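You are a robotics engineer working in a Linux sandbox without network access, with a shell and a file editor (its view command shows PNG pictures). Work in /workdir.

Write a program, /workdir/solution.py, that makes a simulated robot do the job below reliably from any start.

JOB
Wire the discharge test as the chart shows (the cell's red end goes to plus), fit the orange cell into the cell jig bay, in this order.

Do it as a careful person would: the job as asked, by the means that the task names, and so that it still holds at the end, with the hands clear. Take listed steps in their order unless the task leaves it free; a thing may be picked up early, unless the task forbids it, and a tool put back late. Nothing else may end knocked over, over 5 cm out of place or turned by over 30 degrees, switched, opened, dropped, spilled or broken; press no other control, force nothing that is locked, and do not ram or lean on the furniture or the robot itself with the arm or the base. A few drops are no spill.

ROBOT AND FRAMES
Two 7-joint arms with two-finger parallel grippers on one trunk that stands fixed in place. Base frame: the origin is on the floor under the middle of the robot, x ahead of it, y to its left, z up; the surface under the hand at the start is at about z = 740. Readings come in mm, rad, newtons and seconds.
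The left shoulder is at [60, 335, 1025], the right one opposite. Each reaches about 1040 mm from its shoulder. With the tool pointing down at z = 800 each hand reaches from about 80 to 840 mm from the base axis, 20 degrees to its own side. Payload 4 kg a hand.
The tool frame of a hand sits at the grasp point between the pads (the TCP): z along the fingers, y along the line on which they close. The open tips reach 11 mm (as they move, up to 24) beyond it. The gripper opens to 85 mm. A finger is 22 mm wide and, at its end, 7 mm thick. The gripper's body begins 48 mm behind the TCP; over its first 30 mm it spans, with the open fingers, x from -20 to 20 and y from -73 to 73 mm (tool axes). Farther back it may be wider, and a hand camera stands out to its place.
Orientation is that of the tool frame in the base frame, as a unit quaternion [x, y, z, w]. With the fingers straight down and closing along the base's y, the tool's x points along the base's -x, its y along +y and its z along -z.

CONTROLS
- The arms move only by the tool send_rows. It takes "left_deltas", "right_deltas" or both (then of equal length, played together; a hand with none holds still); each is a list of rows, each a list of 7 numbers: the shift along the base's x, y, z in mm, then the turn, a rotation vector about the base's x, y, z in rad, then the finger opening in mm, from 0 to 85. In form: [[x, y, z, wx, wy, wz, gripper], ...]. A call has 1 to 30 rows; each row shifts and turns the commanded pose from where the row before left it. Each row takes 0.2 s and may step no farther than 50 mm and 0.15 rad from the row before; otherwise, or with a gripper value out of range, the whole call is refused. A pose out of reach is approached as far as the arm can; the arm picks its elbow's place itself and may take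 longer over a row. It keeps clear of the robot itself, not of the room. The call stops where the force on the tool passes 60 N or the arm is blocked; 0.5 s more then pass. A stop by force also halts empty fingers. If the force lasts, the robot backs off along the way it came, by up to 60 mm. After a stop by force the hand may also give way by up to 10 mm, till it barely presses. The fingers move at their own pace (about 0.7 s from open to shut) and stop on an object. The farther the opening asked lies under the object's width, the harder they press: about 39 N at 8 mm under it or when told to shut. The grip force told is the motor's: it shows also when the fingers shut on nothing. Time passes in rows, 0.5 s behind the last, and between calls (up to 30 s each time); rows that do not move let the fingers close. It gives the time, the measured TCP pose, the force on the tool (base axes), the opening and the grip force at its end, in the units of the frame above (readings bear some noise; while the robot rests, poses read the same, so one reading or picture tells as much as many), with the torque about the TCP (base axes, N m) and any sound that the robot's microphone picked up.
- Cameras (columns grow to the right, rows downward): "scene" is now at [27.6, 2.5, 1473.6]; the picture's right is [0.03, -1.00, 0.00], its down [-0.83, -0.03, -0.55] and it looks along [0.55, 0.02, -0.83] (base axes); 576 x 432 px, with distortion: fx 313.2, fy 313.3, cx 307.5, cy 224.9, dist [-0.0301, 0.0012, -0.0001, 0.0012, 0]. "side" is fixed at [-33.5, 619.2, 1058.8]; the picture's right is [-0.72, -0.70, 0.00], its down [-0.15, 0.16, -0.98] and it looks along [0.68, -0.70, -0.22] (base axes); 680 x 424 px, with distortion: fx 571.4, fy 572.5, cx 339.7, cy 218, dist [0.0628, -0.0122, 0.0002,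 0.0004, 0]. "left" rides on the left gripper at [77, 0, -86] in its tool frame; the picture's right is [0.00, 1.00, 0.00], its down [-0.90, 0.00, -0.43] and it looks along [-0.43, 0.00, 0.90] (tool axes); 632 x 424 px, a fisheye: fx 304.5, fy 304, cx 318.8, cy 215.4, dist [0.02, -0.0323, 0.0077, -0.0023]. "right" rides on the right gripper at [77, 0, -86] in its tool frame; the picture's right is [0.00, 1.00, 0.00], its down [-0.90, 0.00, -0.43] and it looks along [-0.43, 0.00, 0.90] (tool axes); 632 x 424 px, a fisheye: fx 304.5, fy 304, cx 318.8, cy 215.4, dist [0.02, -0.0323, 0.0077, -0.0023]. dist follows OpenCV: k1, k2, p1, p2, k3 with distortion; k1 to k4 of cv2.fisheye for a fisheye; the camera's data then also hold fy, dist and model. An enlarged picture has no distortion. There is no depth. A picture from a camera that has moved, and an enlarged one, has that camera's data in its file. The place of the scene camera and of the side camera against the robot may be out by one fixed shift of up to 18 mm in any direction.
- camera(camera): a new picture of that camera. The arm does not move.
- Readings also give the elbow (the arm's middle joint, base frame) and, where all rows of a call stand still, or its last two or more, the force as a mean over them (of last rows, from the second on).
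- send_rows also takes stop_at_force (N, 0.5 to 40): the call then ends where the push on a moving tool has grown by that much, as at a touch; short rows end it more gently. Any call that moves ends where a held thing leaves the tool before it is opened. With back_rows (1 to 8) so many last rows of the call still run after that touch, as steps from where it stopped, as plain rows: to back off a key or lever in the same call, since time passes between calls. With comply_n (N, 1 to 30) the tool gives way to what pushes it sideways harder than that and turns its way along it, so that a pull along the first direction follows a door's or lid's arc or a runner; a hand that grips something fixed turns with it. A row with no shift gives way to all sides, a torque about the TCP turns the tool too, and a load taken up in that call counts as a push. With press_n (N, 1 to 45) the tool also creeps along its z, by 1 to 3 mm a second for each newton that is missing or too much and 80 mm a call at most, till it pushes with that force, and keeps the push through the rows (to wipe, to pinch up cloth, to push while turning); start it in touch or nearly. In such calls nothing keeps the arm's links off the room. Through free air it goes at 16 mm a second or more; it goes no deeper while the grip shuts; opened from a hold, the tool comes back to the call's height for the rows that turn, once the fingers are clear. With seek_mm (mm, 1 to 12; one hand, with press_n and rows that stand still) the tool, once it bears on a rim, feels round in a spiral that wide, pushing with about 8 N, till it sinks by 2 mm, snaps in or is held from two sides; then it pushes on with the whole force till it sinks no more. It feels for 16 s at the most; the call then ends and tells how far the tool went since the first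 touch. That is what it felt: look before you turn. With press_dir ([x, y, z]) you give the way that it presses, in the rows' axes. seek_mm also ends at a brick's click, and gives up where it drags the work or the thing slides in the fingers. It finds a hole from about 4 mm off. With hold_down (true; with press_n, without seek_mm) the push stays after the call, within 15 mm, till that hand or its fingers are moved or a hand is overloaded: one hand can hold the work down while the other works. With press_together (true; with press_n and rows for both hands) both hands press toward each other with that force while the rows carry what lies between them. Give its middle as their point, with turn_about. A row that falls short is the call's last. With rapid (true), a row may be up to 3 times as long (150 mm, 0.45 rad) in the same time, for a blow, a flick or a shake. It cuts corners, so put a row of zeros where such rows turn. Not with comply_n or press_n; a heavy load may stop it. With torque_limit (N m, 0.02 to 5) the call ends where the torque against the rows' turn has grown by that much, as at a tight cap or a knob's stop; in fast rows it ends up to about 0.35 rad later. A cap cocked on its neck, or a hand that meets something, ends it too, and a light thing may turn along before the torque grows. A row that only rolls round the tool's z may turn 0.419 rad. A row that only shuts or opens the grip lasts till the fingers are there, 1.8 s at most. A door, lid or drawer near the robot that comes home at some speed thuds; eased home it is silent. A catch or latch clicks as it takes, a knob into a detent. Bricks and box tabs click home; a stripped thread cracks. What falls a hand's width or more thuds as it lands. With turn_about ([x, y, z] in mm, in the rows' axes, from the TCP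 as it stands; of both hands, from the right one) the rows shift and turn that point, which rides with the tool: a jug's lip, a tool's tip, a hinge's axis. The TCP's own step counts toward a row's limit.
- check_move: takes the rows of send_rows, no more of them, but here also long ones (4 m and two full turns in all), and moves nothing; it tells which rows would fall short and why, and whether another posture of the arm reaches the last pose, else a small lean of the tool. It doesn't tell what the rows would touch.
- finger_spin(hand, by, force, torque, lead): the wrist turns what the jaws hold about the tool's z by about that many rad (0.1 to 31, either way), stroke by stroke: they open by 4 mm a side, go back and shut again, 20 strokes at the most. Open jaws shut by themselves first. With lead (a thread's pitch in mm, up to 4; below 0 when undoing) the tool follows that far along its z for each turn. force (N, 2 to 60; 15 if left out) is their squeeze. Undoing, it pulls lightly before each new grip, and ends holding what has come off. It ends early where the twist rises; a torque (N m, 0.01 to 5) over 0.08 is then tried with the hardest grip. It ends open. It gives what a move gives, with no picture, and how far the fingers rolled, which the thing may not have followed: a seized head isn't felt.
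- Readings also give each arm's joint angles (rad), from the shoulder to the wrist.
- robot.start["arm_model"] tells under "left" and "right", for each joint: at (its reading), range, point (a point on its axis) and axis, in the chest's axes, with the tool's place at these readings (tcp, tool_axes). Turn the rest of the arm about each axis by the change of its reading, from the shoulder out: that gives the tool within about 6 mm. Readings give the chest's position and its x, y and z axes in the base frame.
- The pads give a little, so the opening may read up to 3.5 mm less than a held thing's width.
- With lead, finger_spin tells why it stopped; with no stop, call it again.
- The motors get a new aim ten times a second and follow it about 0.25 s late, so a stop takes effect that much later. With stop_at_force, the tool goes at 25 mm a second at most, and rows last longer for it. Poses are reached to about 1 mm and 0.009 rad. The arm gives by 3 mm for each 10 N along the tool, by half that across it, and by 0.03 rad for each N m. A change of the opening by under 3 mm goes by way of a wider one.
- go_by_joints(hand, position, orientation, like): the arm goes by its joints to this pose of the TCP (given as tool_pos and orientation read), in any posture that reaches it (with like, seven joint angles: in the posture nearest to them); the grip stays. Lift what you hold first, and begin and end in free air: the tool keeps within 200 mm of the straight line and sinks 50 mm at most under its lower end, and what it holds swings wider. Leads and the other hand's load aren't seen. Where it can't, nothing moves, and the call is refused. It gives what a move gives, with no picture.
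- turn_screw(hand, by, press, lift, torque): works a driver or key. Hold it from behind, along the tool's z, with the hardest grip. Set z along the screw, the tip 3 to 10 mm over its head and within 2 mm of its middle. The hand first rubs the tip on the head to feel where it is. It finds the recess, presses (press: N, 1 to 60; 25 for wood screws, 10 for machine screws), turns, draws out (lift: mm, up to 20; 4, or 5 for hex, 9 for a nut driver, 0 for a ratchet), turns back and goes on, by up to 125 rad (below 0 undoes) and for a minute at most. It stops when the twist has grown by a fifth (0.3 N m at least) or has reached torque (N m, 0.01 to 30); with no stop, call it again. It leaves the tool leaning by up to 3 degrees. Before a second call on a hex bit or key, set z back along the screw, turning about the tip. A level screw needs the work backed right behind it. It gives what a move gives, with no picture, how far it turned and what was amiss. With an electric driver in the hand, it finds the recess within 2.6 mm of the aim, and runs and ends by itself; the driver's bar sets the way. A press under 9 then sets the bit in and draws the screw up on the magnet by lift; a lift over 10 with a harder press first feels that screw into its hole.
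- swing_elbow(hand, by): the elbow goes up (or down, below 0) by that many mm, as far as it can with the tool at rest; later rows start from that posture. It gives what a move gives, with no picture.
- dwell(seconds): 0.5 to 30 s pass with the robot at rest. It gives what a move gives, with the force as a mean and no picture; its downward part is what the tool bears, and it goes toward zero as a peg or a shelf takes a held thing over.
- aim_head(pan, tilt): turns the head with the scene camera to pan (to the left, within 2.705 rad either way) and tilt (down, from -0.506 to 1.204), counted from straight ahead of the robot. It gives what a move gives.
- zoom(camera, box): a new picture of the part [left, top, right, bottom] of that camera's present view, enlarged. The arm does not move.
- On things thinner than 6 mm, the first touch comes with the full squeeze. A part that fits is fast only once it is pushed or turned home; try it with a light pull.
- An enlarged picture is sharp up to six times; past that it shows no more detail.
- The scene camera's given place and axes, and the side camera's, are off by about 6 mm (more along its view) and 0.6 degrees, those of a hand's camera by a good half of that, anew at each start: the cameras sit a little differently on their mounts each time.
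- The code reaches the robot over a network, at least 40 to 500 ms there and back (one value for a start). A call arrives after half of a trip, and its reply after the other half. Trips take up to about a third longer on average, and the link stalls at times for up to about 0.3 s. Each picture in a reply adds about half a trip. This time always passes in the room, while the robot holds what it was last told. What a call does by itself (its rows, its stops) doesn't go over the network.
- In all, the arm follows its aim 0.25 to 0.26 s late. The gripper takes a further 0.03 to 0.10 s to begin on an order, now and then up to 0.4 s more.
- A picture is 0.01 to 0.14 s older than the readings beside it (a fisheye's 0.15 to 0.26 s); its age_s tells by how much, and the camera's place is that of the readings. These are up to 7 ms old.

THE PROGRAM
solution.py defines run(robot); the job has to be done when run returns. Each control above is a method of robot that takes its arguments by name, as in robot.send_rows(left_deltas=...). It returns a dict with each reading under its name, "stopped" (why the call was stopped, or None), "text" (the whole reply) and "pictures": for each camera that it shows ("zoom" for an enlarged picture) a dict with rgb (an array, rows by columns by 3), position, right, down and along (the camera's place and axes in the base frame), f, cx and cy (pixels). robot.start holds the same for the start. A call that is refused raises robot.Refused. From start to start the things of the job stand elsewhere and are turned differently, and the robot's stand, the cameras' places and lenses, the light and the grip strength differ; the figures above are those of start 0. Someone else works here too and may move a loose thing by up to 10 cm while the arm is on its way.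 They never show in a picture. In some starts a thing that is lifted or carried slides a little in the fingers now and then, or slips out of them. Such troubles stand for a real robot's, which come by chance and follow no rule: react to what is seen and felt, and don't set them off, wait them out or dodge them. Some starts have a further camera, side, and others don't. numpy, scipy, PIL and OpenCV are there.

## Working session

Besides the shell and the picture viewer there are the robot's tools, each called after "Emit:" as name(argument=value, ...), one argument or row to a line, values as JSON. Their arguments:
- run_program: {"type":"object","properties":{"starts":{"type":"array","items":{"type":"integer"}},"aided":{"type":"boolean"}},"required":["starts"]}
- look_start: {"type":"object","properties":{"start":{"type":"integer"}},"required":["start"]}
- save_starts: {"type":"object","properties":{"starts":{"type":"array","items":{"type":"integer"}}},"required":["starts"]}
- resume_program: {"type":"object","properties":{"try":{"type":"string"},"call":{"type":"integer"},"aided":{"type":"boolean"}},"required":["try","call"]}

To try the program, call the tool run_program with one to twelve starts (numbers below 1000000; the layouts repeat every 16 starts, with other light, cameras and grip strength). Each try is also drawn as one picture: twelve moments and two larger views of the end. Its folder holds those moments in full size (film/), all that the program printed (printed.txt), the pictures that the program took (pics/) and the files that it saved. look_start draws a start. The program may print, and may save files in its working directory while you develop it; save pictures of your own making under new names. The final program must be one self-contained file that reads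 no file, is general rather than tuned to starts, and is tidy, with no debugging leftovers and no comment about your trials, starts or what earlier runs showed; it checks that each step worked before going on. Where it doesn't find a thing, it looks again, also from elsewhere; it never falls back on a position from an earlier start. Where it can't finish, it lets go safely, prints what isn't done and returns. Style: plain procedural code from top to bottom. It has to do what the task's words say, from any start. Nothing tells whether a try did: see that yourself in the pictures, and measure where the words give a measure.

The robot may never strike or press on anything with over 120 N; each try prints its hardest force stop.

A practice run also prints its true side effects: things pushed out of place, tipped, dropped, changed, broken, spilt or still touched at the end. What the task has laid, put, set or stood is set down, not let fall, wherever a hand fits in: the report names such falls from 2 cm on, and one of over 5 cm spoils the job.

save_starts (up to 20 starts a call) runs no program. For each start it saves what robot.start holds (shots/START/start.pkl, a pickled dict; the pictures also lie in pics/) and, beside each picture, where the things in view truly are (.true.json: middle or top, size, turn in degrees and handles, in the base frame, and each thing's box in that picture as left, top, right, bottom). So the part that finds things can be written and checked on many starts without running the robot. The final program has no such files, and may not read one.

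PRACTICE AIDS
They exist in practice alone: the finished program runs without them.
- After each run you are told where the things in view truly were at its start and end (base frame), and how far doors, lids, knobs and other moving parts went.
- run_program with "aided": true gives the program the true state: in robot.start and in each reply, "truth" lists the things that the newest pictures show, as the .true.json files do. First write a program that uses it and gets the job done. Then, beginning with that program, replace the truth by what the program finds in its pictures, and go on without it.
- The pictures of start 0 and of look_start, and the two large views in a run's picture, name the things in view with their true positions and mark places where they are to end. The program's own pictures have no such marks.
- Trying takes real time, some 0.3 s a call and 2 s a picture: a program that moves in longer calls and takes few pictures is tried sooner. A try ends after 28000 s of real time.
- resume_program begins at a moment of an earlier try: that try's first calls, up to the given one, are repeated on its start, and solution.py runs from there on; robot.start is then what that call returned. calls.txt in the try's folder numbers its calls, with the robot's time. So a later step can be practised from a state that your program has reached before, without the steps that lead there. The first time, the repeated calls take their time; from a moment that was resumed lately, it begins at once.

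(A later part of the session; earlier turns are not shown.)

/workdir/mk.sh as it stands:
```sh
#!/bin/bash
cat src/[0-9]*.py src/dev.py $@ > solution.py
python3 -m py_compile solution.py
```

Emit:
run_program(
  starts=[112,113,114,115,116,117,118,119,120,121,122,123],
)

```text
start 112: the program ran to its end; ended at 686 s after 451 calls; force stops 0; side effects: none; picture: runs/035_start112/film.png
truly, at the start (base frame, mm): green jumper lead middle [391.0, 186.0, 743.0]; green plug middle [487.0, 205.0, 746.0], turned -94.0 degrees; green plug middle [484.0, 155.0, 746.0], turned -93.0 degrees; yellow jumper lead middle [456.0, 118.0, 743.0]; yellow plug middle [553.0, 103.0, 746.0], turned -116.0 degrees; yellow plug middle [531.0, 58.0, 746.0], turned -116.0 degrees; black jumper lead middle [409.0, -54.0, 743.0]; black plug middle [483.0, 9.0, 746.0], turned -65.0 degrees; black plug middle [504.0, -36.0, 746.0], turned -65.0 degrees; red jumper lead middle [435.0, -124.0, 743.0]; red plug middle [526.0, -91.0, 746.0], turned -85.0 degrees; red plug middle [530.0, -141.0, 746.0], turned -85.0 degrees; white jumper lead middle [452.0, -256.0, 743.0]; white plug middle [531.0, -200.0, 746.0], turned -69.0 degrees; white plug middle [549.0, -246.0, 746.0], turned -69.0 degrees; orange cell middle [540.0, 271.0, 754.0], turned -109.0 degrees
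truly, at the end (base frame, mm): green jumper lead middle [502.0, 145.0, 764.0]; green plug middle [593.0, 198.0, 776.0], turned -90.0 degrees; green plug middle [593.0, 98.0, 776.0], turned -90.0 degrees; yellow jumper lead middle [502.0, 105.0, 762.0]; yellow plug middle [593.0, 158.0, 776.0], turned -90.0 degrees; yellow plug middle [593.0, 58.0, 776.0], turned -90.0 degrees; black jumper lead middle [501.0, -29.0, 762.0]; black plug middle [593.0, 18.0, 776.0], turned -90.0 degrees; black plug middle [593.0, -77.0, 776.0], turned -90.0 degrees; red jumper lead middle [507.0, -97.0, 765.0]; red plug middle [593.0, -22.0, 776.0], turned -90.0 degrees; red plug middle [593.0, -172.0, 776.0], turned -90.0 degrees; white jumper lead middle [501.0, -164.0, 766.0]; white plug middle [593.0, -117.0, 776.0], turned -90.0 degrees; white plug middle [593.0, -212.0, 776.0], turned -90.0 degrees; orange cell middle [639.0, 37.0, 817.0], turned 180.0 degrees

start 113: the program ran to its end; ended at 738 s after 441 calls; force stops 0; side effects: none; picture: runs/035_start113/film.png
truly, at the start (base frame, mm): green jumper lead middle [331.0, 204.0, 743.0]; green plug middle [428.0, 211.0, 746.0], turned -100.0 degrees; green plug middle [419.0, 162.0, 746.0], turned -100.0 degrees; yellow jumper lead middle [308.0, 40.0, 743.0]; yellow plug middle [380.0, 106.0, 746.0], turned -62.0 degrees; yellow plug middle [403.0, 61.0, 746.0], turned -62.0 degrees; black jumper lead middle [330.0, -26.0, 746.0]; black plug middle [423.0, -3.0, 746.0], turned -88.0 degrees; black plug middle [424.0, -53.0, 746.0], turned -88.0 degrees; red jumper lead middle [264.0, -65.0, 743.0]; red plug middle [360.0, -68.0, 746.0], turned -106.0 degrees; red plug middle [346.0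, -116.0, 746.0], turned -106.0 degrees; white jumper lead middle [335.0, -185.0, 743.0]; white plug middle [432.0, -179.0, 746.0], turned -101.0 degrees; white plug middle [422.0, -228.0, 746.0], turned -101.0 degrees; orange cell middle [474.0, 284.0, 754.0], turned -74.0 degrees
truly, at the end (base frame, mm): green jumper lead middle [401.0, 148.0, 764.0]; green plug middle [493.0, 198.0, 776.0], turned -90.0 degrees; green plug middle [493.0, 98.0, 776.0], turned -90.0 degrees; yellow jumper lead middle [401.0, 108.0, 766.0]; yellow plug middle [493.0, 158.0, 776.0], turned -90.0 degrees; yellow plug middle [493.0, 58.0, 776.0], turned -90.0 degrees; black jumper lead middle [401.0, -26.0, 767.0]; black plug middle [493.0, 18.0, 776.0], turned -90.0 degrees; black plug middle [493.0, -77.0, 776.0], turned -90.0 degrees; red jumper lead middle [407.0, -95.0, 764.0]; red plug middle [493.0, -22.0, 776.0], turned -90.0 degrees; red plug middle [493.0, -172.0, 776.0], turned -91.0 degrees; white jumper lead middle [401.0, -164.0, 765.0]; white plug middle [493.0, -117.0, 776.0], turned -90.0 degrees; white plug middle [493.0, -212.0, 776.0], turned -90.0 degrees; orange cell middle [540.0, 38.0, 817.0], turned 180.0 degrees

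start 114: the program ran to its end; ended at 760 s after 468 calls; force stops 0; side effects: none; picture: runs/035_start114/film.png
truly, at the start (base frame, mm): green jumper lead middle [384.0, 187.0, 743.0]; green plug middle [480.0, 195.0, 746.0], turned -100.0 degrees; green plug middle [472.0, 146.0, 746.0], turned -100.0 degrees; yellow jumper lead middle [451.0, 117.0, 743.0]; yellow plug middle [550.0, 129.0, 746.0], turned -103.0 degrees; yellow plug middle [539.0, 80.0, 746.0], turned -103.0 degrees; black jumper lead middle [414.0, -49.0, 743.0]; black plug middle [495.0, 8.0, 746.0], turned -69.0 degrees; black plug middle [510.0, -39.0, 746.0], turned -70.0 degrees; red jumper lead middle [434.0, -67.0, 744.0]; red plug middle [528.0, -88.0, 746.0], turned -118.0 degrees; red plug middle [505.0, -133.0, 746.0], turned -117.0 degrees; white jumper lead middle [358.0, -178.0, 742.0]; white plug middle [455.0, -181.0, 746.0], turned -107.0 degrees; white plug middle [440.0, -229.0, 746.0], turned -107.0 degrees; orange cell middle [529.0, 275.0, 754.0], turned -98.0 degrees
truly, at the end (base frame, mm): green jumper lead middle [501.0, 149.0, 765.0]; green plug middle [593.0, 198.0, 776.0], turned -90.0 degrees; green plug middle [593.0, 98.0, 776.0], turned -91.0 degrees; yellow jumper lead middle [502.0, 102.0, 763.0]; yellow plug middle [593.0, 158.0, 776.0], turned -90.0 degrees; yellow plug middle [593.0, 58.0, 776.0], turned -90.0 degrees; black jumper lead middle [502.0, -29.0, 759.0]; black plug middle [593.0, 18.0, 776.0], turned -90.0 degrees; black plug middle [593.0, -77.0, 776.0], turned -91.0 degrees; red jumper lead middle [508.0, -97.0, 763.0]; red plug middle [593.0, -22.0, 776.0], turned -90.0 degrees; red plug middle [593.0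, -172.0, 776.0], turned -90.0 degrees; white jumper lead middle [501.0, -164.0, 765.0]; white plug middle [593.0, -117.0, 776.0], turned -90.0 degrees; white plug middle [593.0, -212.0, 776.0], turned -90.0 degrees; orange cell middle [639.0, 38.0, 817.0], turned -180.0 degrees

start 115: the program ran to its end; ended at 710 s after 453 calls; force stops 0; side effects: none; picture: runs/035_start115/film.png
truly, at the start (base frame, mm): green jumper lead middle [358.0, 181.0, 743.0]; green plug middle [447.0, 226.0, 746.0], turned -86.0 degrees; green plug middle [451.0, 176.0, 746.0], turned -86.0 degrees; yellow jumper lead middle [346.0, 70.0, 743.0]; yellow plug middle [440.0, 93.0, 746.0], turned -91.0 degrees; yellow plug middle [439.0, 43.0, 746.0], turned -91.0 degrees; black jumper lead middle [329.0, -21.0, 743.0]; black plug middle [426.0, -7.0, 746.0], turned -97.0 degrees; black plug middle [420.0, -57.0, 746.0], turned -97.0 degrees; red jumper lead middle [313.0, -148.0, 743.0]; red plug middle [409.0, -149.0, 746.0], turned -105.0 degrees; red plug middle [396.0, -197.0, 746.0], turned -105.0 degrees; white jumper lead middle [290.0, -293.0, 743.0]; white plug middle [381.0, -258.0, 746.0], turned -84.0 degrees; white plug middle [386.0, -307.0, 746.0], turned -84.0 degrees; orange cell middle [331.0, 235.0, 754.0], turned -104.0 degrees
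truly, at the end (base frame, mm): green jumper lead middle [402.0, 95.0, 764.0]; green plug middle [493.0, 148.0, 776.0], turned -90.0 degrees; green plug middle [493.0, 48.0, 776.0], turned -91.0 degrees; yellow jumper lead middle [402.0, 58.0, 763.0]; yellow plug middle [493.0, 108.0, 776.0], turned -90.0 degrees; yellow plug middle [493.0, 8.0, 776.0], turned -90.0 degrees; black jumper lead middle [402.0, -79.0, 762.0]; black plug middle [493.0, -32.0, 776.0], turned -90.0 degrees; black plug middle [493.0, -127.0, 776.0], turned -90.0 degrees; red jumper lead middle [407.0, -147.0, 765.0]; red plug middle [493.0, -72.0, 776.0], turned -90.0 degrees; red plug middle [493.0, -222.0, 776.0], turned -90.0 degrees; white jumper lead middle [401.0, -215.0, 766.0]; white plug middle [493.0, -167.0, 776.0], turned -90.0 degrees; white plug middle [493.0, -262.0, 776.0], turned -90.0 degrees; orange cell middle [541.0, -11.0, 818.0], turned -180.0 degrees

start 116: the program ran to its end; ended at 755 s after 451 calls; force stops 0; side effects: none; picture: runs/035_start116/film.png
truly, at the start (base frame, mm): green jumper lead middle [318.0, 182.0, 743.0]; green plug middle [413.0, 204.0, 746.0], turned -92.0 degrees; green plug middle [411.0, 154.0, 746.0], turned -92.0 degrees; yellow jumper lead middle [298.0, 70.0, 743.0]; yellow plug middle [383.0, 118.0, 746.0], turned -76.0 degrees; yellow plug middle [395.0, 69.0, 746.0], turned -76.0 degrees; black jumper lead middle [339.0, 18.0, 743.0]; black plug middle [438.0, 12.0, 746.0], turned -127.0 degrees; black plug middle [408.0, -28.0, 746.0], turned -127.0 degrees; red jumper lead middle [280.0, -83.0, 743.0]; red plug middle [377.0, -78.0, 746.0], turned -102.0 degrees; red plug middle [367.0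, -127.0, 746.0], turned -102.0 degrees; white jumper lead middle [357.0, -264.0, 743.0]; white plug middle [435.0, -211.0, 746.0], turned -66.0 degrees; white plug middle [456.0, -256.0, 746.0], turned -66.0 degrees; orange cell middle [403.0, 265.0, 754.0], turned -83.0 degrees
truly, at the end (base frame, mm): green jumper lead middle [403.0, 149.0, 763.0]; green plug middle [493.0, 198.0, 776.0], turned -90.0 degrees; green plug middle [493.0, 98.0, 776.0], turned -90.0 degrees; yellow jumper lead middle [401.0, 108.0, 764.0]; yellow plug middle [493.0, 158.0, 776.0], turned -90.0 degrees; yellow plug middle [493.0, 58.0, 776.0], turned -90.0 degrees; black jumper lead middle [409.0, -52.0, 763.0]; black plug middle [493.0, 18.0, 776.0], turned -90.0 degrees; black plug middle [493.0, -77.0, 776.0], turned -90.0 degrees; red jumper lead middle [407.0, -97.0, 765.0]; red plug middle [493.0, -22.0, 776.0], turned -90.0 degrees; red plug middle [493.0, -172.0, 776.0], turned -90.0 degrees; white jumper lead middle [401.0, -159.0, 765.0]; white plug middle [493.0, -117.0, 776.0], turned -90.0 degrees; white plug middle [493.0, -212.0, 776.0], turned -90.0 degrees; orange cell middle [540.0, 38.0, 817.0], turned -179.0 degrees

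start 117: the program ran to its end; ended at 732 s after 453 calls; force stops 0; side effects: none; picture: runs/035_start117/film.png
truly, at the start (base frame, mm): green jumper lead middle [331.0, 153.0, 743.0]; green plug middle [416.0, 199.0, 746.0], turned -76.0 degrees; green plug middle [428.0, 151.0, 746.0], turned -76.0 degrees; yellow jumper lead middle [366.0, 89.0, 743.0]; yellow plug middle [462.0, 104.0, 746.0], turned -96.0 degrees; yellow plug middle [457.0, 54.0, 746.0], turned -96.0 degrees; black jumper lead middle [412.0, 1.0, 743.0]; black plug middle [509.0, 9.0, 746.0], turned -100.0 degrees; black plug middle [500.0, -40.0, 746.0], turned -100.0 degrees; red jumper lead middle [320.0, -70.0, 743.0]; red plug middle [417.0, -72.0, 746.0], turned -106.0 degrees; red plug middle [403.0, -120.0, 746.0], turned -106.0 degrees; white jumper lead middle [408.0, -132.0, 743.0]; white plug middle [505.0, -125.0, 746.0], turned -101.0 degrees; white plug middle [496.0, -174.0, 746.0], turned -101.0 degrees; orange cell middle [393.0, 256.0, 754.0], turned -79.0 degrees
truly, at the end (base frame, mm): green jumper lead middle [457.0, 144.0, 763.0]; green plug middle [543.0, 198.0, 776.0], turned -90.0 degrees; green plug middle [543.0, 98.0, 776.0], turned -90.0 degrees; yellow jumper lead middle [451.0, 108.0, 764.0]; yellow plug middle [543.0, 158.0, 776.0], turned -90.0 degrees; yellow plug middle [543.0, 58.0, 776.0], turned -90.0 degrees; black jumper lead middle [452.0, -29.0, 762.0]; black plug middle [543.0, 18.0, 776.0], turned -90.0 degrees; black plug middle [543.0, -77.0, 776.0], turned -90.0 degrees; red jumper lead middle [457.0, -91.0, 766.0]; red plug middle [543.0, -22.0, 776.0], turned -90.0 degrees; red plug middle [543.0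, -172.0, 776.0], turned -90.0 degrees; white jumper lead middle [452.0, -164.0, 761.0]; white plug middle [543.0, -117.0, 776.0], turned -90.0 degrees; white plug middle [543.0, -212.0, 776.0], turned -90.0 degrees; orange cell middle [590.0, 38.0, 817.0], turned -180.0 degrees

start 118: the program ran to its end; ended at 686 s after 449 calls; force stops 0; side effects: none; picture: runs/035_start118/film.png
truly, at the start (base frame, mm): green jumper lead middle [387.0, 153.0, 743.0]; green plug middle [484.0, 151.0, 746.0], turned -107.0 degrees; green plug middle [470.0, 103.0, 746.0], turned -107.0 degrees; yellow jumper lead middle [391.0, 39.0, 743.0]; yellow plug middle [485.0, 64.0, 746.0], turned -90.0 degrees; yellow plug middle [485.0, 14.0, 746.0], turned -90.0 degrees; black jumper lead middle [350.0, -32.0, 743.0]; black plug middle [447.0, -28.0, 746.0], turned -102.0 degrees; black plug middle [437.0, -77.0, 746.0], turned -102.0 degrees; red jumper lead middle [403.0, -105.0, 743.0]; red plug middle [500.0, -99.0, 746.0], turned -104.0 degrees; red plug middle [489.0, -147.0, 746.0], turned -103.0 degrees; white jumper lead middle [352.0, -274.0, 743.0]; white plug middle [449.0, -269.0, 746.0], turned -102.0 degrees; white plug middle [438.0, -318.0, 746.0], turned -102.0 degrees; orange cell middle [368.0, 208.0, 754.0], turned -86.0 degrees
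truly, at the end (base frame, mm): green jumper lead middle [451.0, 96.0, 765.0]; green plug middle [543.0, 148.0, 776.0], turned -90.0 degrees; green plug middle [543.0, 48.0, 776.0], turned -90.0 degrees; yellow jumper lead middle [452.0, 58.0, 763.0]; yellow plug middle [543.0, 108.0, 776.0], turned -90.0 degrees; yellow plug middle [543.0, 8.0, 776.0], turned -90.0 degrees; black jumper lead middle [454.0, -69.0, 758.0]; black plug middle [543.0, -32.0, 776.0], turned -90.0 degrees; black plug middle [543.0, -127.0, 776.0], turned -91.0 degrees; red jumper lead middle [457.0, -149.0, 764.0]; red plug middle [543.0, -72.0, 776.0], turned -90.0 degrees; red plug middle [543.0, -222.0, 776.0], turned -90.0 degrees; white jumper lead middle [451.0, -214.0, 765.0]; white plug middle [543.0, -167.0, 776.0], turned -90.0 degrees; white plug middle [543.0, -262.0, 776.0], turned -90.0 degrees; orange cell middle [589.0, -13.0, 817.0], turned -180.0 degrees

start 119: the program ran to its end; ended at 656 s after 446 calls; force stops 0; side effects: none; picture: runs/035_start119/film.png
truly, at the start (base frame, mm): green jumper lead middle [281.0, 172.0, 743.0]; green plug middle [378.0, 166.0, 746.0], turned -108.0 degrees; green plug middle [364.0, 122.0, 746.0], turned -105.0 degrees; yellow jumper lead middle [349.0, 84.0, 743.0]; yellow plug middle [446.0, 90.0, 746.0], turned -99.0 degrees; yellow plug middle [435.0, 41.0, 746.0], turned -102.0 degrees; black jumper lead middle [348.0, -34.0, 743.0]; black plug middle [440.0, -2.0, 746.0], turned -86.0 degrees; black plug middle [443.0, -52.0, 746.0], turned -86.0 degrees; red jumper lead middle [344.0, -162.0, 743.0]; red plug middle [440.0, -149.0, 746.0], turned -97.0 degrees; red plug middle [433.0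, -199.0, 746.0], turned -97.0 degrees; white jumper lead middle [293.0, -290.0, 743.0]; white plug middle [360.0, -220.0, 746.0], turned -58.0 degrees; white plug middle [386.0, -262.0, 746.0], turned -58.0 degrees; orange cell middle [373.0, 221.0, 754.0], turned -91.0 degrees
truly, at the end (base frame, mm): green jumper lead middle [401.0, 103.0, 764.0]; green plug middle [493.0, 148.0, 776.0], turned -90.0 degrees; green plug middle [493.0, 48.0, 776.0], turned -90.0 degrees; yellow jumper lead middle [402.0, 58.0, 762.0]; yellow plug middle [493.0, 108.0, 776.0], turned -90.0 degrees; yellow plug middle [493.0, 8.0, 776.0], turned -90.0 degrees; black jumper lead middle [401.0, -80.0, 763.0]; black plug middle [493.0, -32.0, 776.0], turned -90.0 degrees; black plug middle [493.0, -127.0, 776.0], turned -90.0 degrees; red jumper lead middle [407.0, -147.0, 766.0]; red plug middle [493.0, -72.0, 776.0], turned -90.0 degrees; red plug middle [493.0, -222.0, 776.0], turned -90.0 degrees; white jumper lead middle [401.0, -214.0, 767.0]; white plug middle [493.0, -167.0, 776.0], turned -90.0 degrees; white plug middle [493.0, -262.0, 776.0], turned -90.0 degrees; orange cell middle [540.0, -12.0, 817.0], turned -180.0 degrees

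start 120: the program ran to its end; ended at 665 s after 433 calls; force stops 0; side effects: none; picture: runs/035_start120/film.png
truly, at the start (base frame, mm): green jumper lead middle [287.0, 201.0, 743.0]; green plug middle [384.0, 201.0, 746.0], turned -105.0 degrees; green plug middle [372.0, 153.0, 746.0], turned -105.0 degrees; yellow jumper lead middle [301.0, 69.0, 743.0]; yellow plug middle [396.0, 93.0, 746.0], turned -91.0 degrees; yellow plug middle [395.0, 43.0, 746.0], turned -91.0 degrees; black jumper lead middle [250.0, -19.0, 743.0]; black plug middle [344.0, 8.0, 746.0], turned -88.0 degrees; black plug middle [345.0, -42.0, 746.0], turned -88.0 degrees; red jumper lead middle [265.0, -107.0, 743.0]; red plug middle [361.0, -102.0, 746.0], turned -102.0 degrees; red plug middle [351.0, -151.0, 746.0], turned -102.0 degrees; white jumper lead middle [239.0, -243.0, 743.0]; white plug middle [326.0, -202.0, 746.0], turned -79.0 degrees; white plug middle [336.0, -251.0, 746.0], turned -79.0 degrees; orange cell middle [403.0, 261.0, 754.0], turned -94.0 degrees
truly, at the end (base frame, mm): green jumper lead middle [352.0, 153.0, 762.0]; green plug middle [443.0, 198.0, 776.0], turned -90.0 degrees; green plug middle [443.0, 98.0, 776.0], turned -91.0 degrees; yellow jumper lead middle [351.0, 108.0, 765.0]; yellow plug middle [443.0, 158.0, 776.0], turned -90.0 degrees; yellow plug middle [443.0, 58.0, 776.0], turned -90.0 degrees; black jumper lead middle [351.0, -30.0, 763.0]; black plug middle [443.0, 18.0, 776.0], turned -90.0 degrees; black plug middle [443.0, -77.0, 776.0], turned -90.0 degrees; red jumper lead middle [357.0, -97.0, 766.0]; red plug middle [443.0, -22.0, 776.0], turned -90.0 degrees; red plug middle [443.0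, -172.0, 776.0], turned -90.0 degrees; white jumper lead middle [351.0, -164.0, 767.0]; white plug middle [443.0, -117.0, 776.0], turned -90.0 degrees; white plug middle [443.0, -212.0, 776.0], turned -90.0 degrees; orange cell middle [489.0, 38.0, 817.0], turned 180.0 degrees

start 121: the program ran to its end; ended at 846 s after 428 calls; force stops 0; side effects: none; picture: runs/035_start121/film.png
truly, at the start (base frame, mm): green jumper lead middle [303.0, 100.0, 743.0]; green plug middle [373.0, 168.0, 746.0], turned -61.0 degrees; green plug middle [398.0, 124.0, 746.0], turned -61.0 degrees; yellow jumper lead middle [317.0, 23.0, 743.0]; yellow plug middle [411.0, 48.0, 746.0], turned -90.0 degrees; yellow plug middle [411.0, -2.0, 746.0], turned -90.0 degrees; black jumper lead middle [351.0, -55.0, 743.0]; black plug middle [448.0, -50.0, 746.0], turned -102.0 degrees; black plug middle [438.0, -99.0, 746.0], turned -102.0 degrees; red jumper lead middle [359.0, -208.0, 743.0]; red plug middle [436.0, -149.0, 746.0], turned -67.0 degrees; red plug middle [455.0, -195.0, 746.0], turned -67.0 degrees; white jumper lead middle [281.0, -245.0, 743.0]; white plug middle [374.0, -222.0, 747.0], turned -91.0 degrees; white plug middle [376.0, -271.0, 746.0], turned -90.0 degrees; orange cell middle [502.0, 223.0, 754.0], turned -73.0 degrees
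truly, at the end (base frame, mm): green jumper lead middle [402.0, 99.0, 761.0]; green plug middle [493.0, 148.0, 776.0], turned -90.0 degrees; green plug middle [493.0, 48.0, 776.0], turned -90.0 degrees; yellow jumper lead middle [401.0, 58.0, 765.0]; yellow plug middle [493.0, 108.0, 776.0], turned -90.0 degrees; yellow plug middle [493.0, 8.0, 776.0], turned -90.0 degrees; black jumper lead middle [401.0, -80.0, 763.0]; black plug middle [493.0, -32.0, 776.0], turned -90.0 degrees; black plug middle [493.0, -127.0, 776.0], turned -90.0 degrees; red jumper lead middle [406.0, -146.0, 769.0]; red plug middle [493.0, -72.0, 776.0], turned -90.0 degrees; red plug middle [493.0, -222.0, 776.0], turned -90.0 degrees; white jumper lead middle [401.0, -215.0, 765.0]; white plug middle [493.0, -167.0, 776.0], turned -90.0 degrees; white plug middle [493.0, -262.0, 776.0], turned -90.0 degrees; orange cell middle [540.0, -11.0, 817.0], turned 180.0 degrees

start 122: the program ran to its end; ended at 683 s after 437 calls; force stops 0; side effects: none; picture: runs/035_start122/film.png
truly, at the start (base frame, mm): green jumper lead middle [341.0, 143.0, 743.0]; green plug middle [437.0, 160.0, 746.0], turned -95.0 degrees; green plug middle [433.0, 110.0, 746.0], turned -95.0 degrees; yellow jumper lead middle [292.0, 17.0, 743.0]; yellow plug middle [386.0, 42.0, 746.0], turned -90.0 degrees; yellow plug middle [386.0, -8.0, 746.0], turned -90.0 degrees; black jumper lead middle [354.0, -73.0, 743.0]; black plug middle [447.0, -54.0, 746.0], turned -89.0 degrees; black plug middle [449.0, -104.0, 746.0], turned -89.0 degrees; red jumper lead middle [271.0, -121.0, 743.0]; red plug middle [367.0, -108.0, 746.0], turned -97.0 degrees; red plug middle [360.0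, -158.0, 746.0], turned -97.0 degrees; white jumper lead middle [327.0, -314.0, 743.0]; white plug middle [412.0, -267.0, 746.0], turned -75.0 degrees; white plug middle [425.0, -315.0, 746.0], turned -75.0 degrees; orange cell middle [378.0, 230.0, 754.0], turned -62.0 degrees
truly, at the end (base frame, mm): green jumper lead middle [402.0, 98.0, 762.0]; green plug middle [493.0, 148.0, 776.0], turned -90.0 degrees; green plug middle [493.0, 48.0, 776.0], turned -90.0 degrees; yellow jumper lead middle [401.0, 58.0, 765.0]; yellow plug middle [493.0, 108.0, 776.0], turned -90.0 degrees; yellow plug middle [493.0, 8.0, 776.0], turned -90.0 degrees; black jumper lead middle [402.0, -74.0, 761.0]; black plug middle [493.0, -32.0, 776.0], turned -90.0 degrees; black plug middle [493.0, -127.0, 776.0], turned -90.0 degrees; red jumper lead middle [407.0, -147.0, 765.0]; red plug middle [493.0, -72.0, 776.0], turned -90.0 degrees; red plug middle [493.0, -222.0, 776.0], turned -90.0 degrees; white jumper lead middle [401.0, -214.0, 766.0]; white plug middle [493.0, -167.0, 776.0], turned -90.0 degrees; white plug middle [493.0, -262.0, 776.0], turned -90.0 degrees; orange cell middle [541.0, -11.0, 817.0], turned -180.0 degrees

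start 123: the program ran to its end; ended at 870 s after 454 calls; force stops 0; side effects: none; picture: runs/035_start123/film.png
truly, at the start (base frame, mm): green jumper lead middle [304.0, 196.0, 743.0]; green plug middle [400.0, 213.0, 746.0], turned -94.0 degrees; green plug middle [396.0, 164.0, 746.0], turned -94.0 degrees; yellow jumper lead middle [318.0, 91.0, 743.0]; yellow plug middle [415.0, 104.0, 746.0], turned -97.0 degrees; yellow plug middle [409.0, 54.0, 746.0], turned -97.0 degrees; black jumper lead middle [350.0, -40.0, 743.0]; black plug middle [432.0, 13.0, 746.0], turned -72.0 degrees; black plug middle [448.0, -35.0, 746.0], turned -72.0 degrees; red jumper lead middle [342.0, -111.0, 743.0]; red plug middle [436.0, -85.0, 746.0], turned -89.0 degrees; red plug middle [436.0, -135.0, 746.0], turned -89.0 degrees; white jumper lead middle [236.0, -183.0, 740.0]; white plug middle [331.0, -163.0, 746.0], turned -93.0 degrees; white plug middle [328.0, -213.0, 746.0], turned -93.0 degrees; orange cell middle [410.0, 275.0, 754.0], turned -69.0 degrees
truly, at the end (base frame, mm): green jumper lead middle [402.0, 150.0, 762.0]; green plug middle [493.0, 198.0, 776.0], turned -90.0 degrees; green plug middle [493.0, 98.0, 776.0], turned -90.0 degrees; yellow jumper lead middle [401.0, 108.0, 764.0]; yellow plug middle [493.0, 158.0, 776.0], turned -90.0 degrees; yellow plug middle [493.0, 58.0, 776.0], turned -90.0 degrees; black jumper lead middle [401.0, -27.0, 763.0]; black plug middle [493.0, 18.0, 776.0], turned -90.0 degrees; black plug middle [493.0, -77.0, 776.0], turned -90.0 degrees; red jumper lead middle [407.0, -97.0, 766.0]; red plug middle [493.0, -22.0, 776.0], turned -90.0 degrees; red plug middle [493.0,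 -172.0, 776.0], turned -90.0 degrees; white jumper lead middle [401.0, -164.0, 766.0]; white plug middle [493.0, -117.0, 776.0], turned -90.0 degrees; white plug middle [493.0, -212.0, 776.0], turned -90.0 degrees; orange cell middle [540.0, 37.0, 817.0], turned 180.0 degrees
```

```bash
cd /workdir; for d in runs/035_*; do echo "$d: $(cat $d/printed.txt | head -5)"; done
```

```text
runs/035_start112: 
runs/035_start113: 
runs/035_start114: 
runs/035_start115: 
runs/035_start116: 
runs/035_start117: 
runs/035_start118: 
runs/035_start119: 
runs/035_start120: 
runs/035_start121: 
runs/035_start122: 
runs/035_start123: 
```

View /workdir/runs/035_start115/film.png

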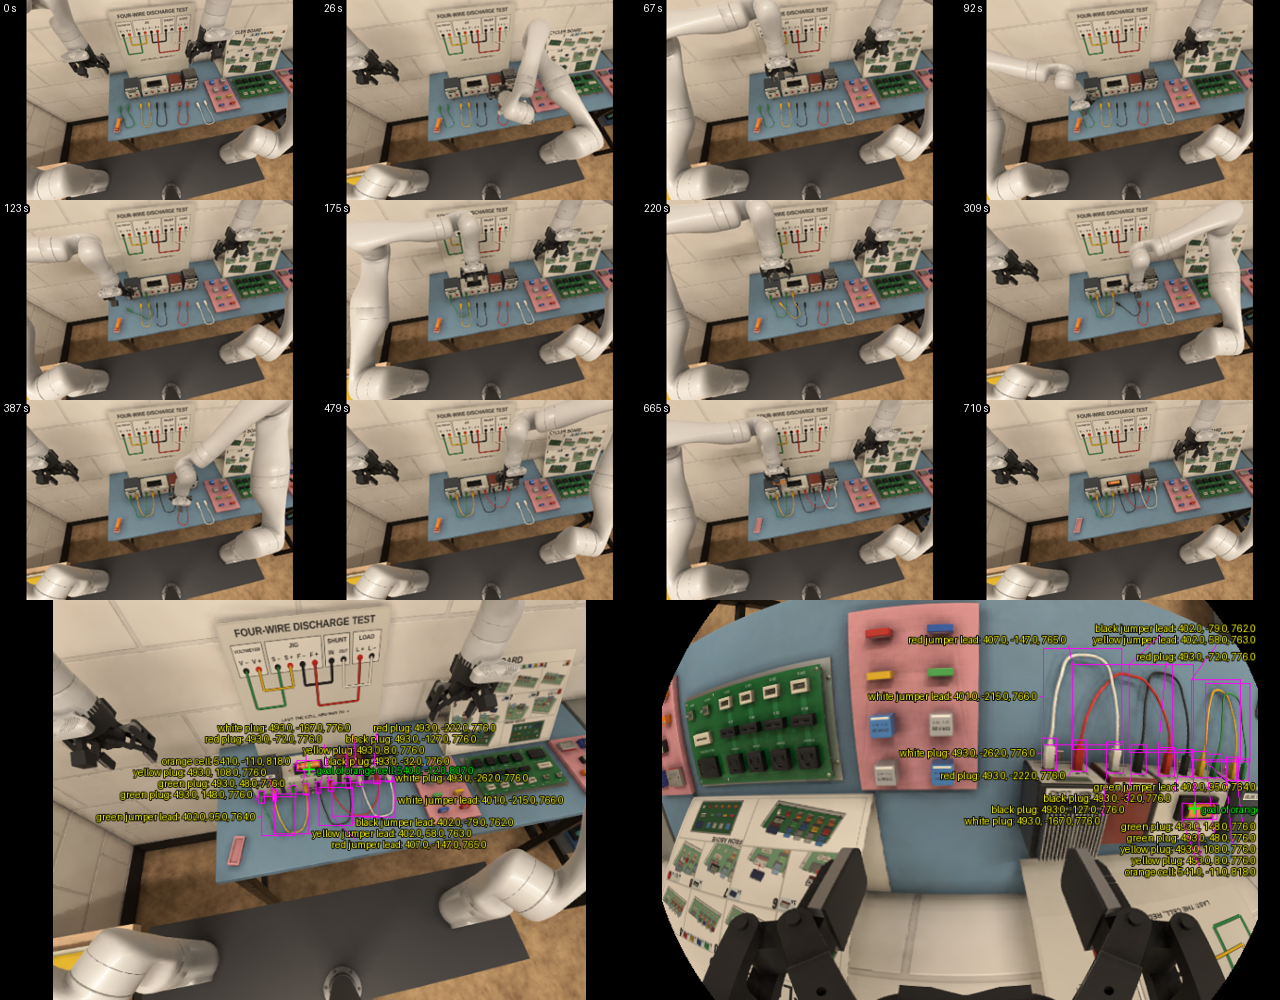

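```bash
cd /workdir && ./mk.sh src/tF.py && python3 chk.py solution.py | grep -v "unused local" | cut -c1-200 | head; rm -rf /tmp/src_035; cp -r src /tmp/src_035
```

```text
unused globals {'time'}
long lines [(1403, 122), (1406, 208), (1411, 175), (1417, 160), (1428, 169), (1430, 148), (1432, 142), (1434, 188), (1435, 137), (1437, 119), (1443, 172), (1470, 119), (1479, 117), (1501, 147)]
```

Emit:
run_program(
  starts=[2000,2001,2002,2008,3005,3010,3013,4014],
  aided=true,
)

```text
start 2000: the program ran to its end; ended at 776 s after 445 calls; force stops 0; side effects: test cell on the floor; picture: runs/036_start2000/film.png
truly, at the start (base frame, mm): green jumper lead middle [392.0, 186.0, 743.0]; green plug middle [487.0, 205.0, 746.0], turned -94.0 degrees; green plug middle [484.0, 155.0, 746.0], turned -93.0 degrees; yellow jumper lead middle [456.0, 118.0, 743.0]; yellow plug middle [553.0, 103.0, 746.0], turned -116.0 degrees; yellow plug middle [531.0, 58.0, 746.0], turned -116.0 degrees; black jumper lead middle [409.0, -54.0, 743.0]; black plug middle [483.0, 9.0, 746.0], turned -65.0 degrees; black plug middle [504.0, -37.0, 746.0], turned -65.0 degrees; red jumper lead middle [435.0, -124.0, 743.0]; red plug middle [526.0, -91.0, 746.0], turned -85.0 degrees; red plug middle [530.0, -141.0, 746.0], turned -85.0 degrees; white jumper lead middle [452.0, -256.0, 743.0]; white plug middle [531.0, -200.0, 746.0], turned -69.0 degrees; white plug middle [549.0, -247.0, 746.0], turned -69.0 degrees; orange cell middle [540.0, 271.0, 754.0], turned -109.0 degrees
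truly, at the end (base frame, mm): green jumper lead middle [502.0, 144.0, 764.0]; green plug middle [593.0, 198.0, 776.0], turned -90.0 degrees; green plug middle [593.0, 98.0, 776.0], turned -90.0 degrees; yellow jumper lead middle [502.0, 106.0, 763.0]; yellow plug middle [593.0, 158.0, 776.0], turned -90.0 degrees; yellow plug middle [593.0, 58.0, 776.0], turned -90.0 degrees; black jumper lead middle [501.0, -30.0, 764.0]; black plug middle [593.0, 18.0, 776.0], turned -90.0 degrees; black plug middle [593.0, -77.0, 776.0], turned -90.0 degrees; red jumper lead middle [507.0, -97.0, 767.0]; red plug middle [593.0, -22.0, 776.0], turned -90.0 degrees; red plug middle [593.0, -172.0, 776.0], turned -90.0 degrees; white jumper lead middle [501.0, -165.0, 767.0]; white plug middle [593.0, -117.0, 776.0], turned -90.0 degrees; white plug middle [593.0, -212.0, 776.0], turned -90.0 degrees; orange cell middle [792.0, 924.0, 11.0], turned 166.0 degrees

start 2001: the program ran to its end; ended at 2382 s after 1393 calls; force stops 0; side effects: none; picture: runs/036_start2001/film.png
truly, at the start (base frame, mm): green jumper lead middle [331.0, 204.0, 743.0]; green plug middle [428.0, 211.0, 746.0], turned -100.0 degrees; green plug middle [419.0, 162.0, 746.0], turned -100.0 degrees; yellow jumper lead middle [308.0, 40.0, 743.0]; yellow plug middle [380.0, 106.0, 746.0], turned -62.0 degrees; yellow plug middle [403.0, 61.0, 746.0], turned -62.0 degrees; black jumper lead middle [330.0, -26.0, 746.0]; black plug middle [423.0, -3.0, 746.0], turned -88.0 degrees; black plug middle [424.0, -53.0, 746.0], turned -88.0 degrees; red jumper lead middle [264.0, -65.0, 743.0]; red plug middle [360.0, -68.0, 746.0], turned -106.0 degrees; red plug middle [346.0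, -116.0, 746.0], turned -106.0 degrees; white jumper lead middle [335.0, -185.0, 743.0]; white plug middle [432.0, -179.0, 746.0], turned -101.0 degrees; white plug middle [422.0, -228.0, 746.0], turned -101.0 degrees; orange cell middle [474.0, 284.0, 754.0], turned -74.0 degrees
truly, at the end (base frame, mm): green jumper lead middle [401.0, 148.0, 764.0]; green plug middle [493.0, 198.0, 776.0], turned -90.0 degrees; green plug middle [493.0, 98.0, 776.0], turned -90.0 degrees; yellow jumper lead middle [401.0, 108.0, 766.0]; yellow plug middle [493.0, 158.0, 776.0], turned -90.0 degrees; yellow plug middle [493.0, 58.0, 776.0], turned -90.0 degrees; black jumper lead middle [401.0, -27.0, 767.0]; black plug middle [493.0, 18.0, 776.0], turned -90.0 degrees; black plug middle [493.0, -77.0, 776.0], turned -90.0 degrees; red jumper lead middle [407.0, -95.0, 764.0]; red plug middle [493.0, -22.0, 776.0], turned -90.0 degrees; red plug middle [493.0, -172.0, 776.0], turned -90.0 degrees; white jumper lead middle [401.0, -164.0, 765.0]; white plug middle [493.0, -117.0, 776.0], turned -90.0 degrees; white plug middle [493.0, -212.0, 776.0], turned -90.0 degrees; orange cell middle [545.0, 249.0, 751.0], turned 103.0 degrees

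start 2002: the program ran to its end; ended at 1165 s after 588 calls; force stops 0; side effects: none; picture: runs/036_start2002/film.png
truly, at the start (base frame, mm): green jumper lead middle [384.0, 187.0, 743.0]; green plug middle [480.0, 195.0, 746.0], turned -100.0 degrees; green plug middle [472.0, 146.0, 746.0], turned -100.0 degrees; yellow jumper lead middle [451.0, 117.0, 743.0]; yellow plug middle [550.0, 129.0, 746.0], turned -103.0 degrees; yellow plug middle [539.0, 80.0, 746.0], turned -103.0 degrees; black jumper lead middle [414.0, -49.0, 743.0]; black plug middle [495.0, 7.0, 746.0], turned -69.0 degrees; black plug middle [510.0, -40.0, 746.0], turned -70.0 degrees; red jumper lead middle [434.0, -67.0, 744.0]; red plug middle [528.0, -88.0, 746.0], turned -118.0 degrees; red plug middle [505.0, -133.0, 746.0], turned -117.0 degrees; white jumper lead middle [358.0, -178.0, 742.0]; white plug middle [455.0, -181.0, 746.0], turned -107.0 degrees; white plug middle [440.0, -229.0, 746.0], turned -107.0 degrees; orange cell middle [529.0, 275.0, 754.0], turned -98.0 degrees
truly, at the end (base frame, mm): green jumper lead middle [501.0, 148.0, 765.0]; green plug middle [593.0, 198.0, 776.0], turned -90.0 degrees; green plug middle [593.0, 98.0, 776.0], turned -90.0 degrees; yellow jumper lead middle [502.0, 102.0, 763.0]; yellow plug middle [593.0, 158.0, 776.0], turned -90.0 degrees; yellow plug middle [593.0, 58.0, 776.0], turned -90.0 degrees; black jumper lead middle [502.0, -27.0, 762.0]; black plug middle [593.0, 18.0, 776.0], turned -90.0 degrees; black plug middle [593.0, -77.0, 776.0], turned -91.0 degrees; red jumper lead middle [507.0, -98.0, 765.0]; red plug middle [593.0, -22.0, 776.0], turned -89.0 degrees; red plug middle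 [593.0, -172.0, 776.0], turned -90.0 degrees; white jumper lead middle [501.0, -165.0, 766.0]; white plug middle [593.0, -117.0, 776.0], turned -89.0 degrees; white plug middle [593.0, -212.0, 776.0], turned -90.0 degrees; orange cell middle [176.0, -44.0, 56.0], turned 136.0 degrees

start 2008: the program ran to its end; ended at 1100 s after 677 calls; force stops 0; side effects: none; picture: runs/036_start2008/film.png
truly, at the start (base frame, mm): green jumper lead middle [287.0, 201.0, 743.0]; green plug middle [384.0, 201.0, 746.0], turned -105.0 degrees; green plug middle [372.0, 153.0, 746.0], turned -105.0 degrees; yellow jumper lead middle [301.0, 69.0, 743.0]; yellow plug middle [396.0, 93.0, 746.0], turned -91.0 degrees; yellow plug middle [395.0, 43.0, 746.0], turned -91.0 degrees; black jumper lead middle [250.0, -19.0, 743.0]; black plug middle [344.0, 8.0, 746.0], turned -88.0 degrees; black plug middle [345.0, -42.0, 746.0], turned -88.0 degrees; red jumper lead middle [265.0, -107.0, 743.0]; red plug middle [361.0, -102.0, 746.0], turned -102.0 degrees; red plug middle [351.0, -151.0, 746.0], turned -102.0 degrees; white jumper lead middle [239.0, -243.0, 743.0]; white plug middle [326.0, -202.0, 746.0], turned -79.0 degrees; white plug middle [336.0, -251.0, 746.0], turned -79.0 degrees; orange cell middle [403.0, 261.0, 754.0], turned -94.0 degrees
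truly, at the end (base frame, mm): green jumper lead middle [352.0, 154.0, 761.0]; green plug middle [443.0, 198.0, 776.0], turned -90.0 degrees; green plug middle [442.0, 98.0, 776.0], turned -90.0 degrees; yellow jumper lead middle [351.0, 106.0, 764.0]; yellow plug middle [442.0, 158.0, 776.0], turned -89.0 degrees; yellow plug middle [443.0, 58.0, 776.0], turned -90.0 degrees; black jumper lead middle [351.0, -30.0, 763.0]; black plug middle [443.0, 18.0, 776.0], turned -90.0 degrees; black plug middle [443.0, -77.0, 776.0], turned -90.0 degrees; red jumper lead middle [357.0, -96.0, 766.0]; red plug middle [443.0, -22.0, 776.0], turned -90.0 degrees; red plug middle [443.0, -172.0, 776.0], turned -91.0 degrees; white jumper lead middle [351.0, -165.0, 766.0]; white plug middle [443.0, -117.0, 776.0], turned -90.0 degrees; white plug middle [443.0, -212.0, 776.0], turned -90.0 degrees; orange cell middle [489.0, 37.0, 817.0], turned 0.0 degrees

start 3005: the program ran to its end; ended at 1146 s after 793 calls; force stops 0; side effects: none; picture: runs/036_start3005/film.png
truly, at the start (base frame, mm): green jumper lead middle [387.0, 170.0, 743.0]; green plug middle [468.0, 224.0, 746.0], turned -71.0 degrees; green plug middle [484.0, 177.0, 746.0], turned -71.0 degrees; yellow jumper lead middle [339.0, 80.0, 743.0]; yellow plug middle [434.0, 96.0, 746.0], turned -95.0 degrees; yellow plug middle [430.0, 46.0, 746.0], turned -95.0 degrees; black jumper lead middle [409.0, -47.0, 743.0]; black plug middle [489.0, 8.0, 746.0], turned -71.0 degrees; black plug middle [506.0, -40.0, 746.0], turned -71.0 degrees; red jumper lead middle [384.0, -145.0, 743.0]; red plug middle [469.0, -98.0, 746.0], turned -76.0 degrees; red plug middle [481.0, -147.0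, 746.0], turned -76.0 degrees; white jumper lead middle [330.0, -218.0, 743.0]; white plug middle [418.0, -177.0, 746.0], turned -80.0 degrees; white plug middle [427.0, -227.0, 746.0], turned -80.0 degrees; orange cell middle [445.0, 289.0, 754.0], turned -64.0 degrees
truly, at the end (base frame, mm): green jumper lead middle [451.0, 148.0, 764.0]; green plug middle [543.0, 198.0, 776.0], turned -90.0 degrees; green plug middle [543.0, 98.0, 776.0], turned -90.0 degrees; yellow jumper lead middle [451.0, 102.0, 785.0]; yellow plug middle [542.0, 158.0, 776.0], turned -90.0 degrees; yellow plug middle [542.0, 58.0, 776.0], turned -90.0 degrees; black jumper lead middle [451.0, -29.0, 763.0]; black plug middle [543.0, 18.0, 776.0], turned -90.0 degrees; black plug middle [543.0, -77.0, 776.0], turned -90.0 degrees; red jumper lead middle [457.0, -97.0, 766.0]; red plug middle [543.0, -22.0, 776.0], turned -90.0 degrees; red plug middle [543.0, -172.0, 776.0], turned -90.0 degrees; white jumper lead middle [451.0, -164.0, 767.0]; white plug middle [543.0, -117.0, 776.0], turned -90.0 degrees; white plug middle [543.0, -212.0, 776.0], turned -90.0 degrees; orange cell middle [423.0, 61.0, 750.0], turned 48.0 degrees

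start 3010: the program ran to its end; ended at 1101 s after 668 calls; force stops 0; side effects: none; picture: runs/036_start3010/film.png
truly, at the start (base frame, mm): green jumper lead middle [384.0, 187.0, 743.0]; green plug middle [480.0, 195.0, 746.0], turned -100.0 degrees; green plug middle [472.0, 146.0, 746.0], turned -100.0 degrees; yellow jumper lead middle [451.0, 117.0, 743.0]; yellow plug middle [550.0, 129.0, 746.0], turned -103.0 degrees; yellow plug middle [539.0, 80.0, 746.0], turned -103.0 degrees; black jumper lead middle [414.0, -49.0, 743.0]; black plug middle [495.0, 7.0, 746.0], turned -69.0 degrees; black plug middle [510.0, -40.0, 746.0], turned -70.0 degrees; red jumper lead middle [434.0, -67.0, 744.0]; red plug middle [528.0, -88.0, 746.0], turned -118.0 degrees; red plug middle [505.0, -133.0, 746.0], turned -117.0 degrees; white jumper lead middle [358.0, -178.0, 742.0]; white plug middle [455.0, -181.0, 746.0], turned -107.0 degrees; white plug middle [440.0, -229.0, 746.0], turned -107.0 degrees; orange cell middle [529.0, 275.0, 754.0], turned -98.0 degrees
truly, at the end (base frame, mm): green jumper lead middle [501.0, 148.0, 762.0]; green plug middle [593.0, 198.0, 776.0], turned -90.0 degrees; green plug middle [593.0, 98.0, 776.0], turned -90.0 degrees; yellow jumper lead middle [503.0, 103.0, 758.0]; yellow plug middle [593.0, 158.0, 776.0], turned -90.0 degrees; yellow plug middle [593.0, 58.0, 776.0], turned -90.0 degrees; black jumper lead middle [502.0, -27.0, 761.0]; black plug middle [593.0, 18.0, 776.0], turned -89.0 degrees; black plug middle [593.0, -77.0, 776.0], turned -91.0 degrees; red jumper lead middle [507.0, -97.0, 765.0]; red plug middle [593.0, -22.0, 776.0], turned -90.0 degrees; red plug middle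 [593.0, -172.0, 776.0], turned -90.0 degrees; white jumper lead middle [501.0, -164.0, 766.0]; white plug middle [593.0, -117.0, 776.0], turned -90.0 degrees; white plug middle [593.0, -212.0, 776.0], turned -90.0 degrees; orange cell middle [639.0, 39.0, 817.0], turned 0.0 degrees

start 3013: the program ran to its end; ended at 1516 s after 864 calls; force stops 0; side effects: none; picture: runs/036_start3013/film.png
truly, at the start (base frame, mm): green jumper lead middle [331.0, 153.0, 743.0]; green plug middle [416.0, 199.0, 746.0], turned -76.0 degrees; green plug middle [428.0, 151.0, 746.0], turned -76.0 degrees; yellow jumper lead middle [366.0, 89.0, 743.0]; yellow plug middle [462.0, 104.0, 746.0], turned -96.0 degrees; yellow plug middle [457.0, 54.0, 746.0], turned -96.0 degrees; black jumper lead middle [412.0, 1.0, 743.0]; black plug middle [509.0, 9.0, 746.0], turned -100.0 degrees; black plug middle [500.0, -40.0, 746.0], turned -100.0 degrees; red jumper lead middle [320.0, -70.0, 743.0]; red plug middle [417.0, -72.0, 746.0], turned -106.0 degrees; red plug middle [403.0, -120.0, 746.0], turned -106.0 degrees; white jumper lead middle [408.0, -132.0, 743.0]; white plug middle [505.0, -125.0, 746.0], turned -101.0 degrees; white plug middle [496.0, -174.0, 746.0], turned -101.0 degrees; orange cell middle [393.0, 256.0, 754.0], turned -79.0 degrees
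truly, at the end (base frame, mm): green jumper lead middle [452.0, 150.0, 762.0]; green plug middle [543.0, 198.0, 776.0], turned -90.0 degrees; green plug middle [543.0, 98.0, 776.0], turned -90.0 degrees; yellow jumper lead middle [451.0, 108.0, 765.0]; yellow plug middle [543.0, 158.0, 776.0], turned -90.0 degrees; yellow plug middle [543.0, 58.0, 776.0], turned -90.0 degrees; black jumper lead middle [454.0, -31.0, 761.0]; black plug middle [543.0, 18.0, 776.0], turned -90.0 degrees; black plug middle [543.0, -77.0, 776.0], turned -91.0 degrees; red jumper lead middle [460.0, -108.0, 767.0]; red plug middle [543.0, -22.0, 776.0], turned -89.0 degrees; red plug middle [543.0, -172.0, 776.0], turned -90.0 degrees; white jumper lead middle [459.0, -148.0, 775.0]; white plug middle [543.0, -117.0, 776.0], turned 90.0 degrees; white plug middle [543.0, -212.0, 776.0], turned -91.0 degrees; orange cell middle [591.0, 37.0, 817.0], turned -180.0 degrees

start 4014: the program ran to its end; ended at 845 s after 518 calls; force stops 0; side effects: none; picture: runs/036_start4014/film.png
truly, at the start (base frame, mm): green jumper lead middle [350.0, 230.0, 743.0]; green plug middle [448.0, 250.0, 746.0], turned -101.0 degrees; green plug middle [438.0, 201.0, 746.0], turned -101.0 degrees; yellow jumper lead middle [350.0, 94.0, 743.0]; yellow plug middle [442.0, 125.0, 746.0], turned -86.0 degrees; yellow plug middle [445.0, 76.0, 746.0], turned -86.0 degrees; black jumper lead middle [332.0, 9.0, 743.0]; black plug middle [423.0, 43.0, 746.0], turned -84.0 degrees; black plug middle [428.0, -7.0, 746.0], turned -84.0 degrees; red jumper lead middle [326.0, -69.0, 743.0]; red plug middle [423.0, -73.0, 746.0], turned -107.0 degrees; red plug middle [408.0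, -121.0, 746.0], turned -107.0 degrees; white jumper lead middle [237.0, -180.0, 741.0]; white plug middle [334.0, -177.0, 746.0], turned -103.0 degrees; white plug middle [323.0, -226.0, 746.0], turned -103.0 degrees; orange cell middle [355.0, 273.0, 754.0], turned -92.0 degrees
truly, at the end (base frame, mm): green jumper lead middle [402.0, 139.0, 765.0]; green plug middle [493.0, 198.0, 776.0], turned -90.0 degrees; green plug middle [493.0, 98.0, 776.0], turned -91.0 degrees; yellow jumper lead middle [402.0, 108.0, 763.0]; yellow plug middle [493.0, 158.0, 776.0], turned -90.0 degrees; yellow plug middle [493.0, 58.0, 776.0], turned -90.0 degrees; black jumper lead middle [402.0, -27.0, 762.0]; black plug middle [493.0, 18.0, 776.0], turned -90.0 degrees; black plug middle [493.0, -77.0, 776.0], turned -91.0 degrees; red jumper lead middle [407.0, -97.0, 765.0]; red plug middle [493.0, -22.0, 776.0], turned -90.0 degrees; red plug middle [493.0, -172.0, 776.0], turned -90.0 degrees; white jumper lead middle [401.0, -164.0, 766.0]; white plug middle [493.0, -117.0, 776.0], turned -90.0 degrees; white plug middle [493.0, -212.0, 776.0], turned -90.0 degrees; orange cell middle [540.0, 39.0, 817.0], turned -179.0 degrees
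```

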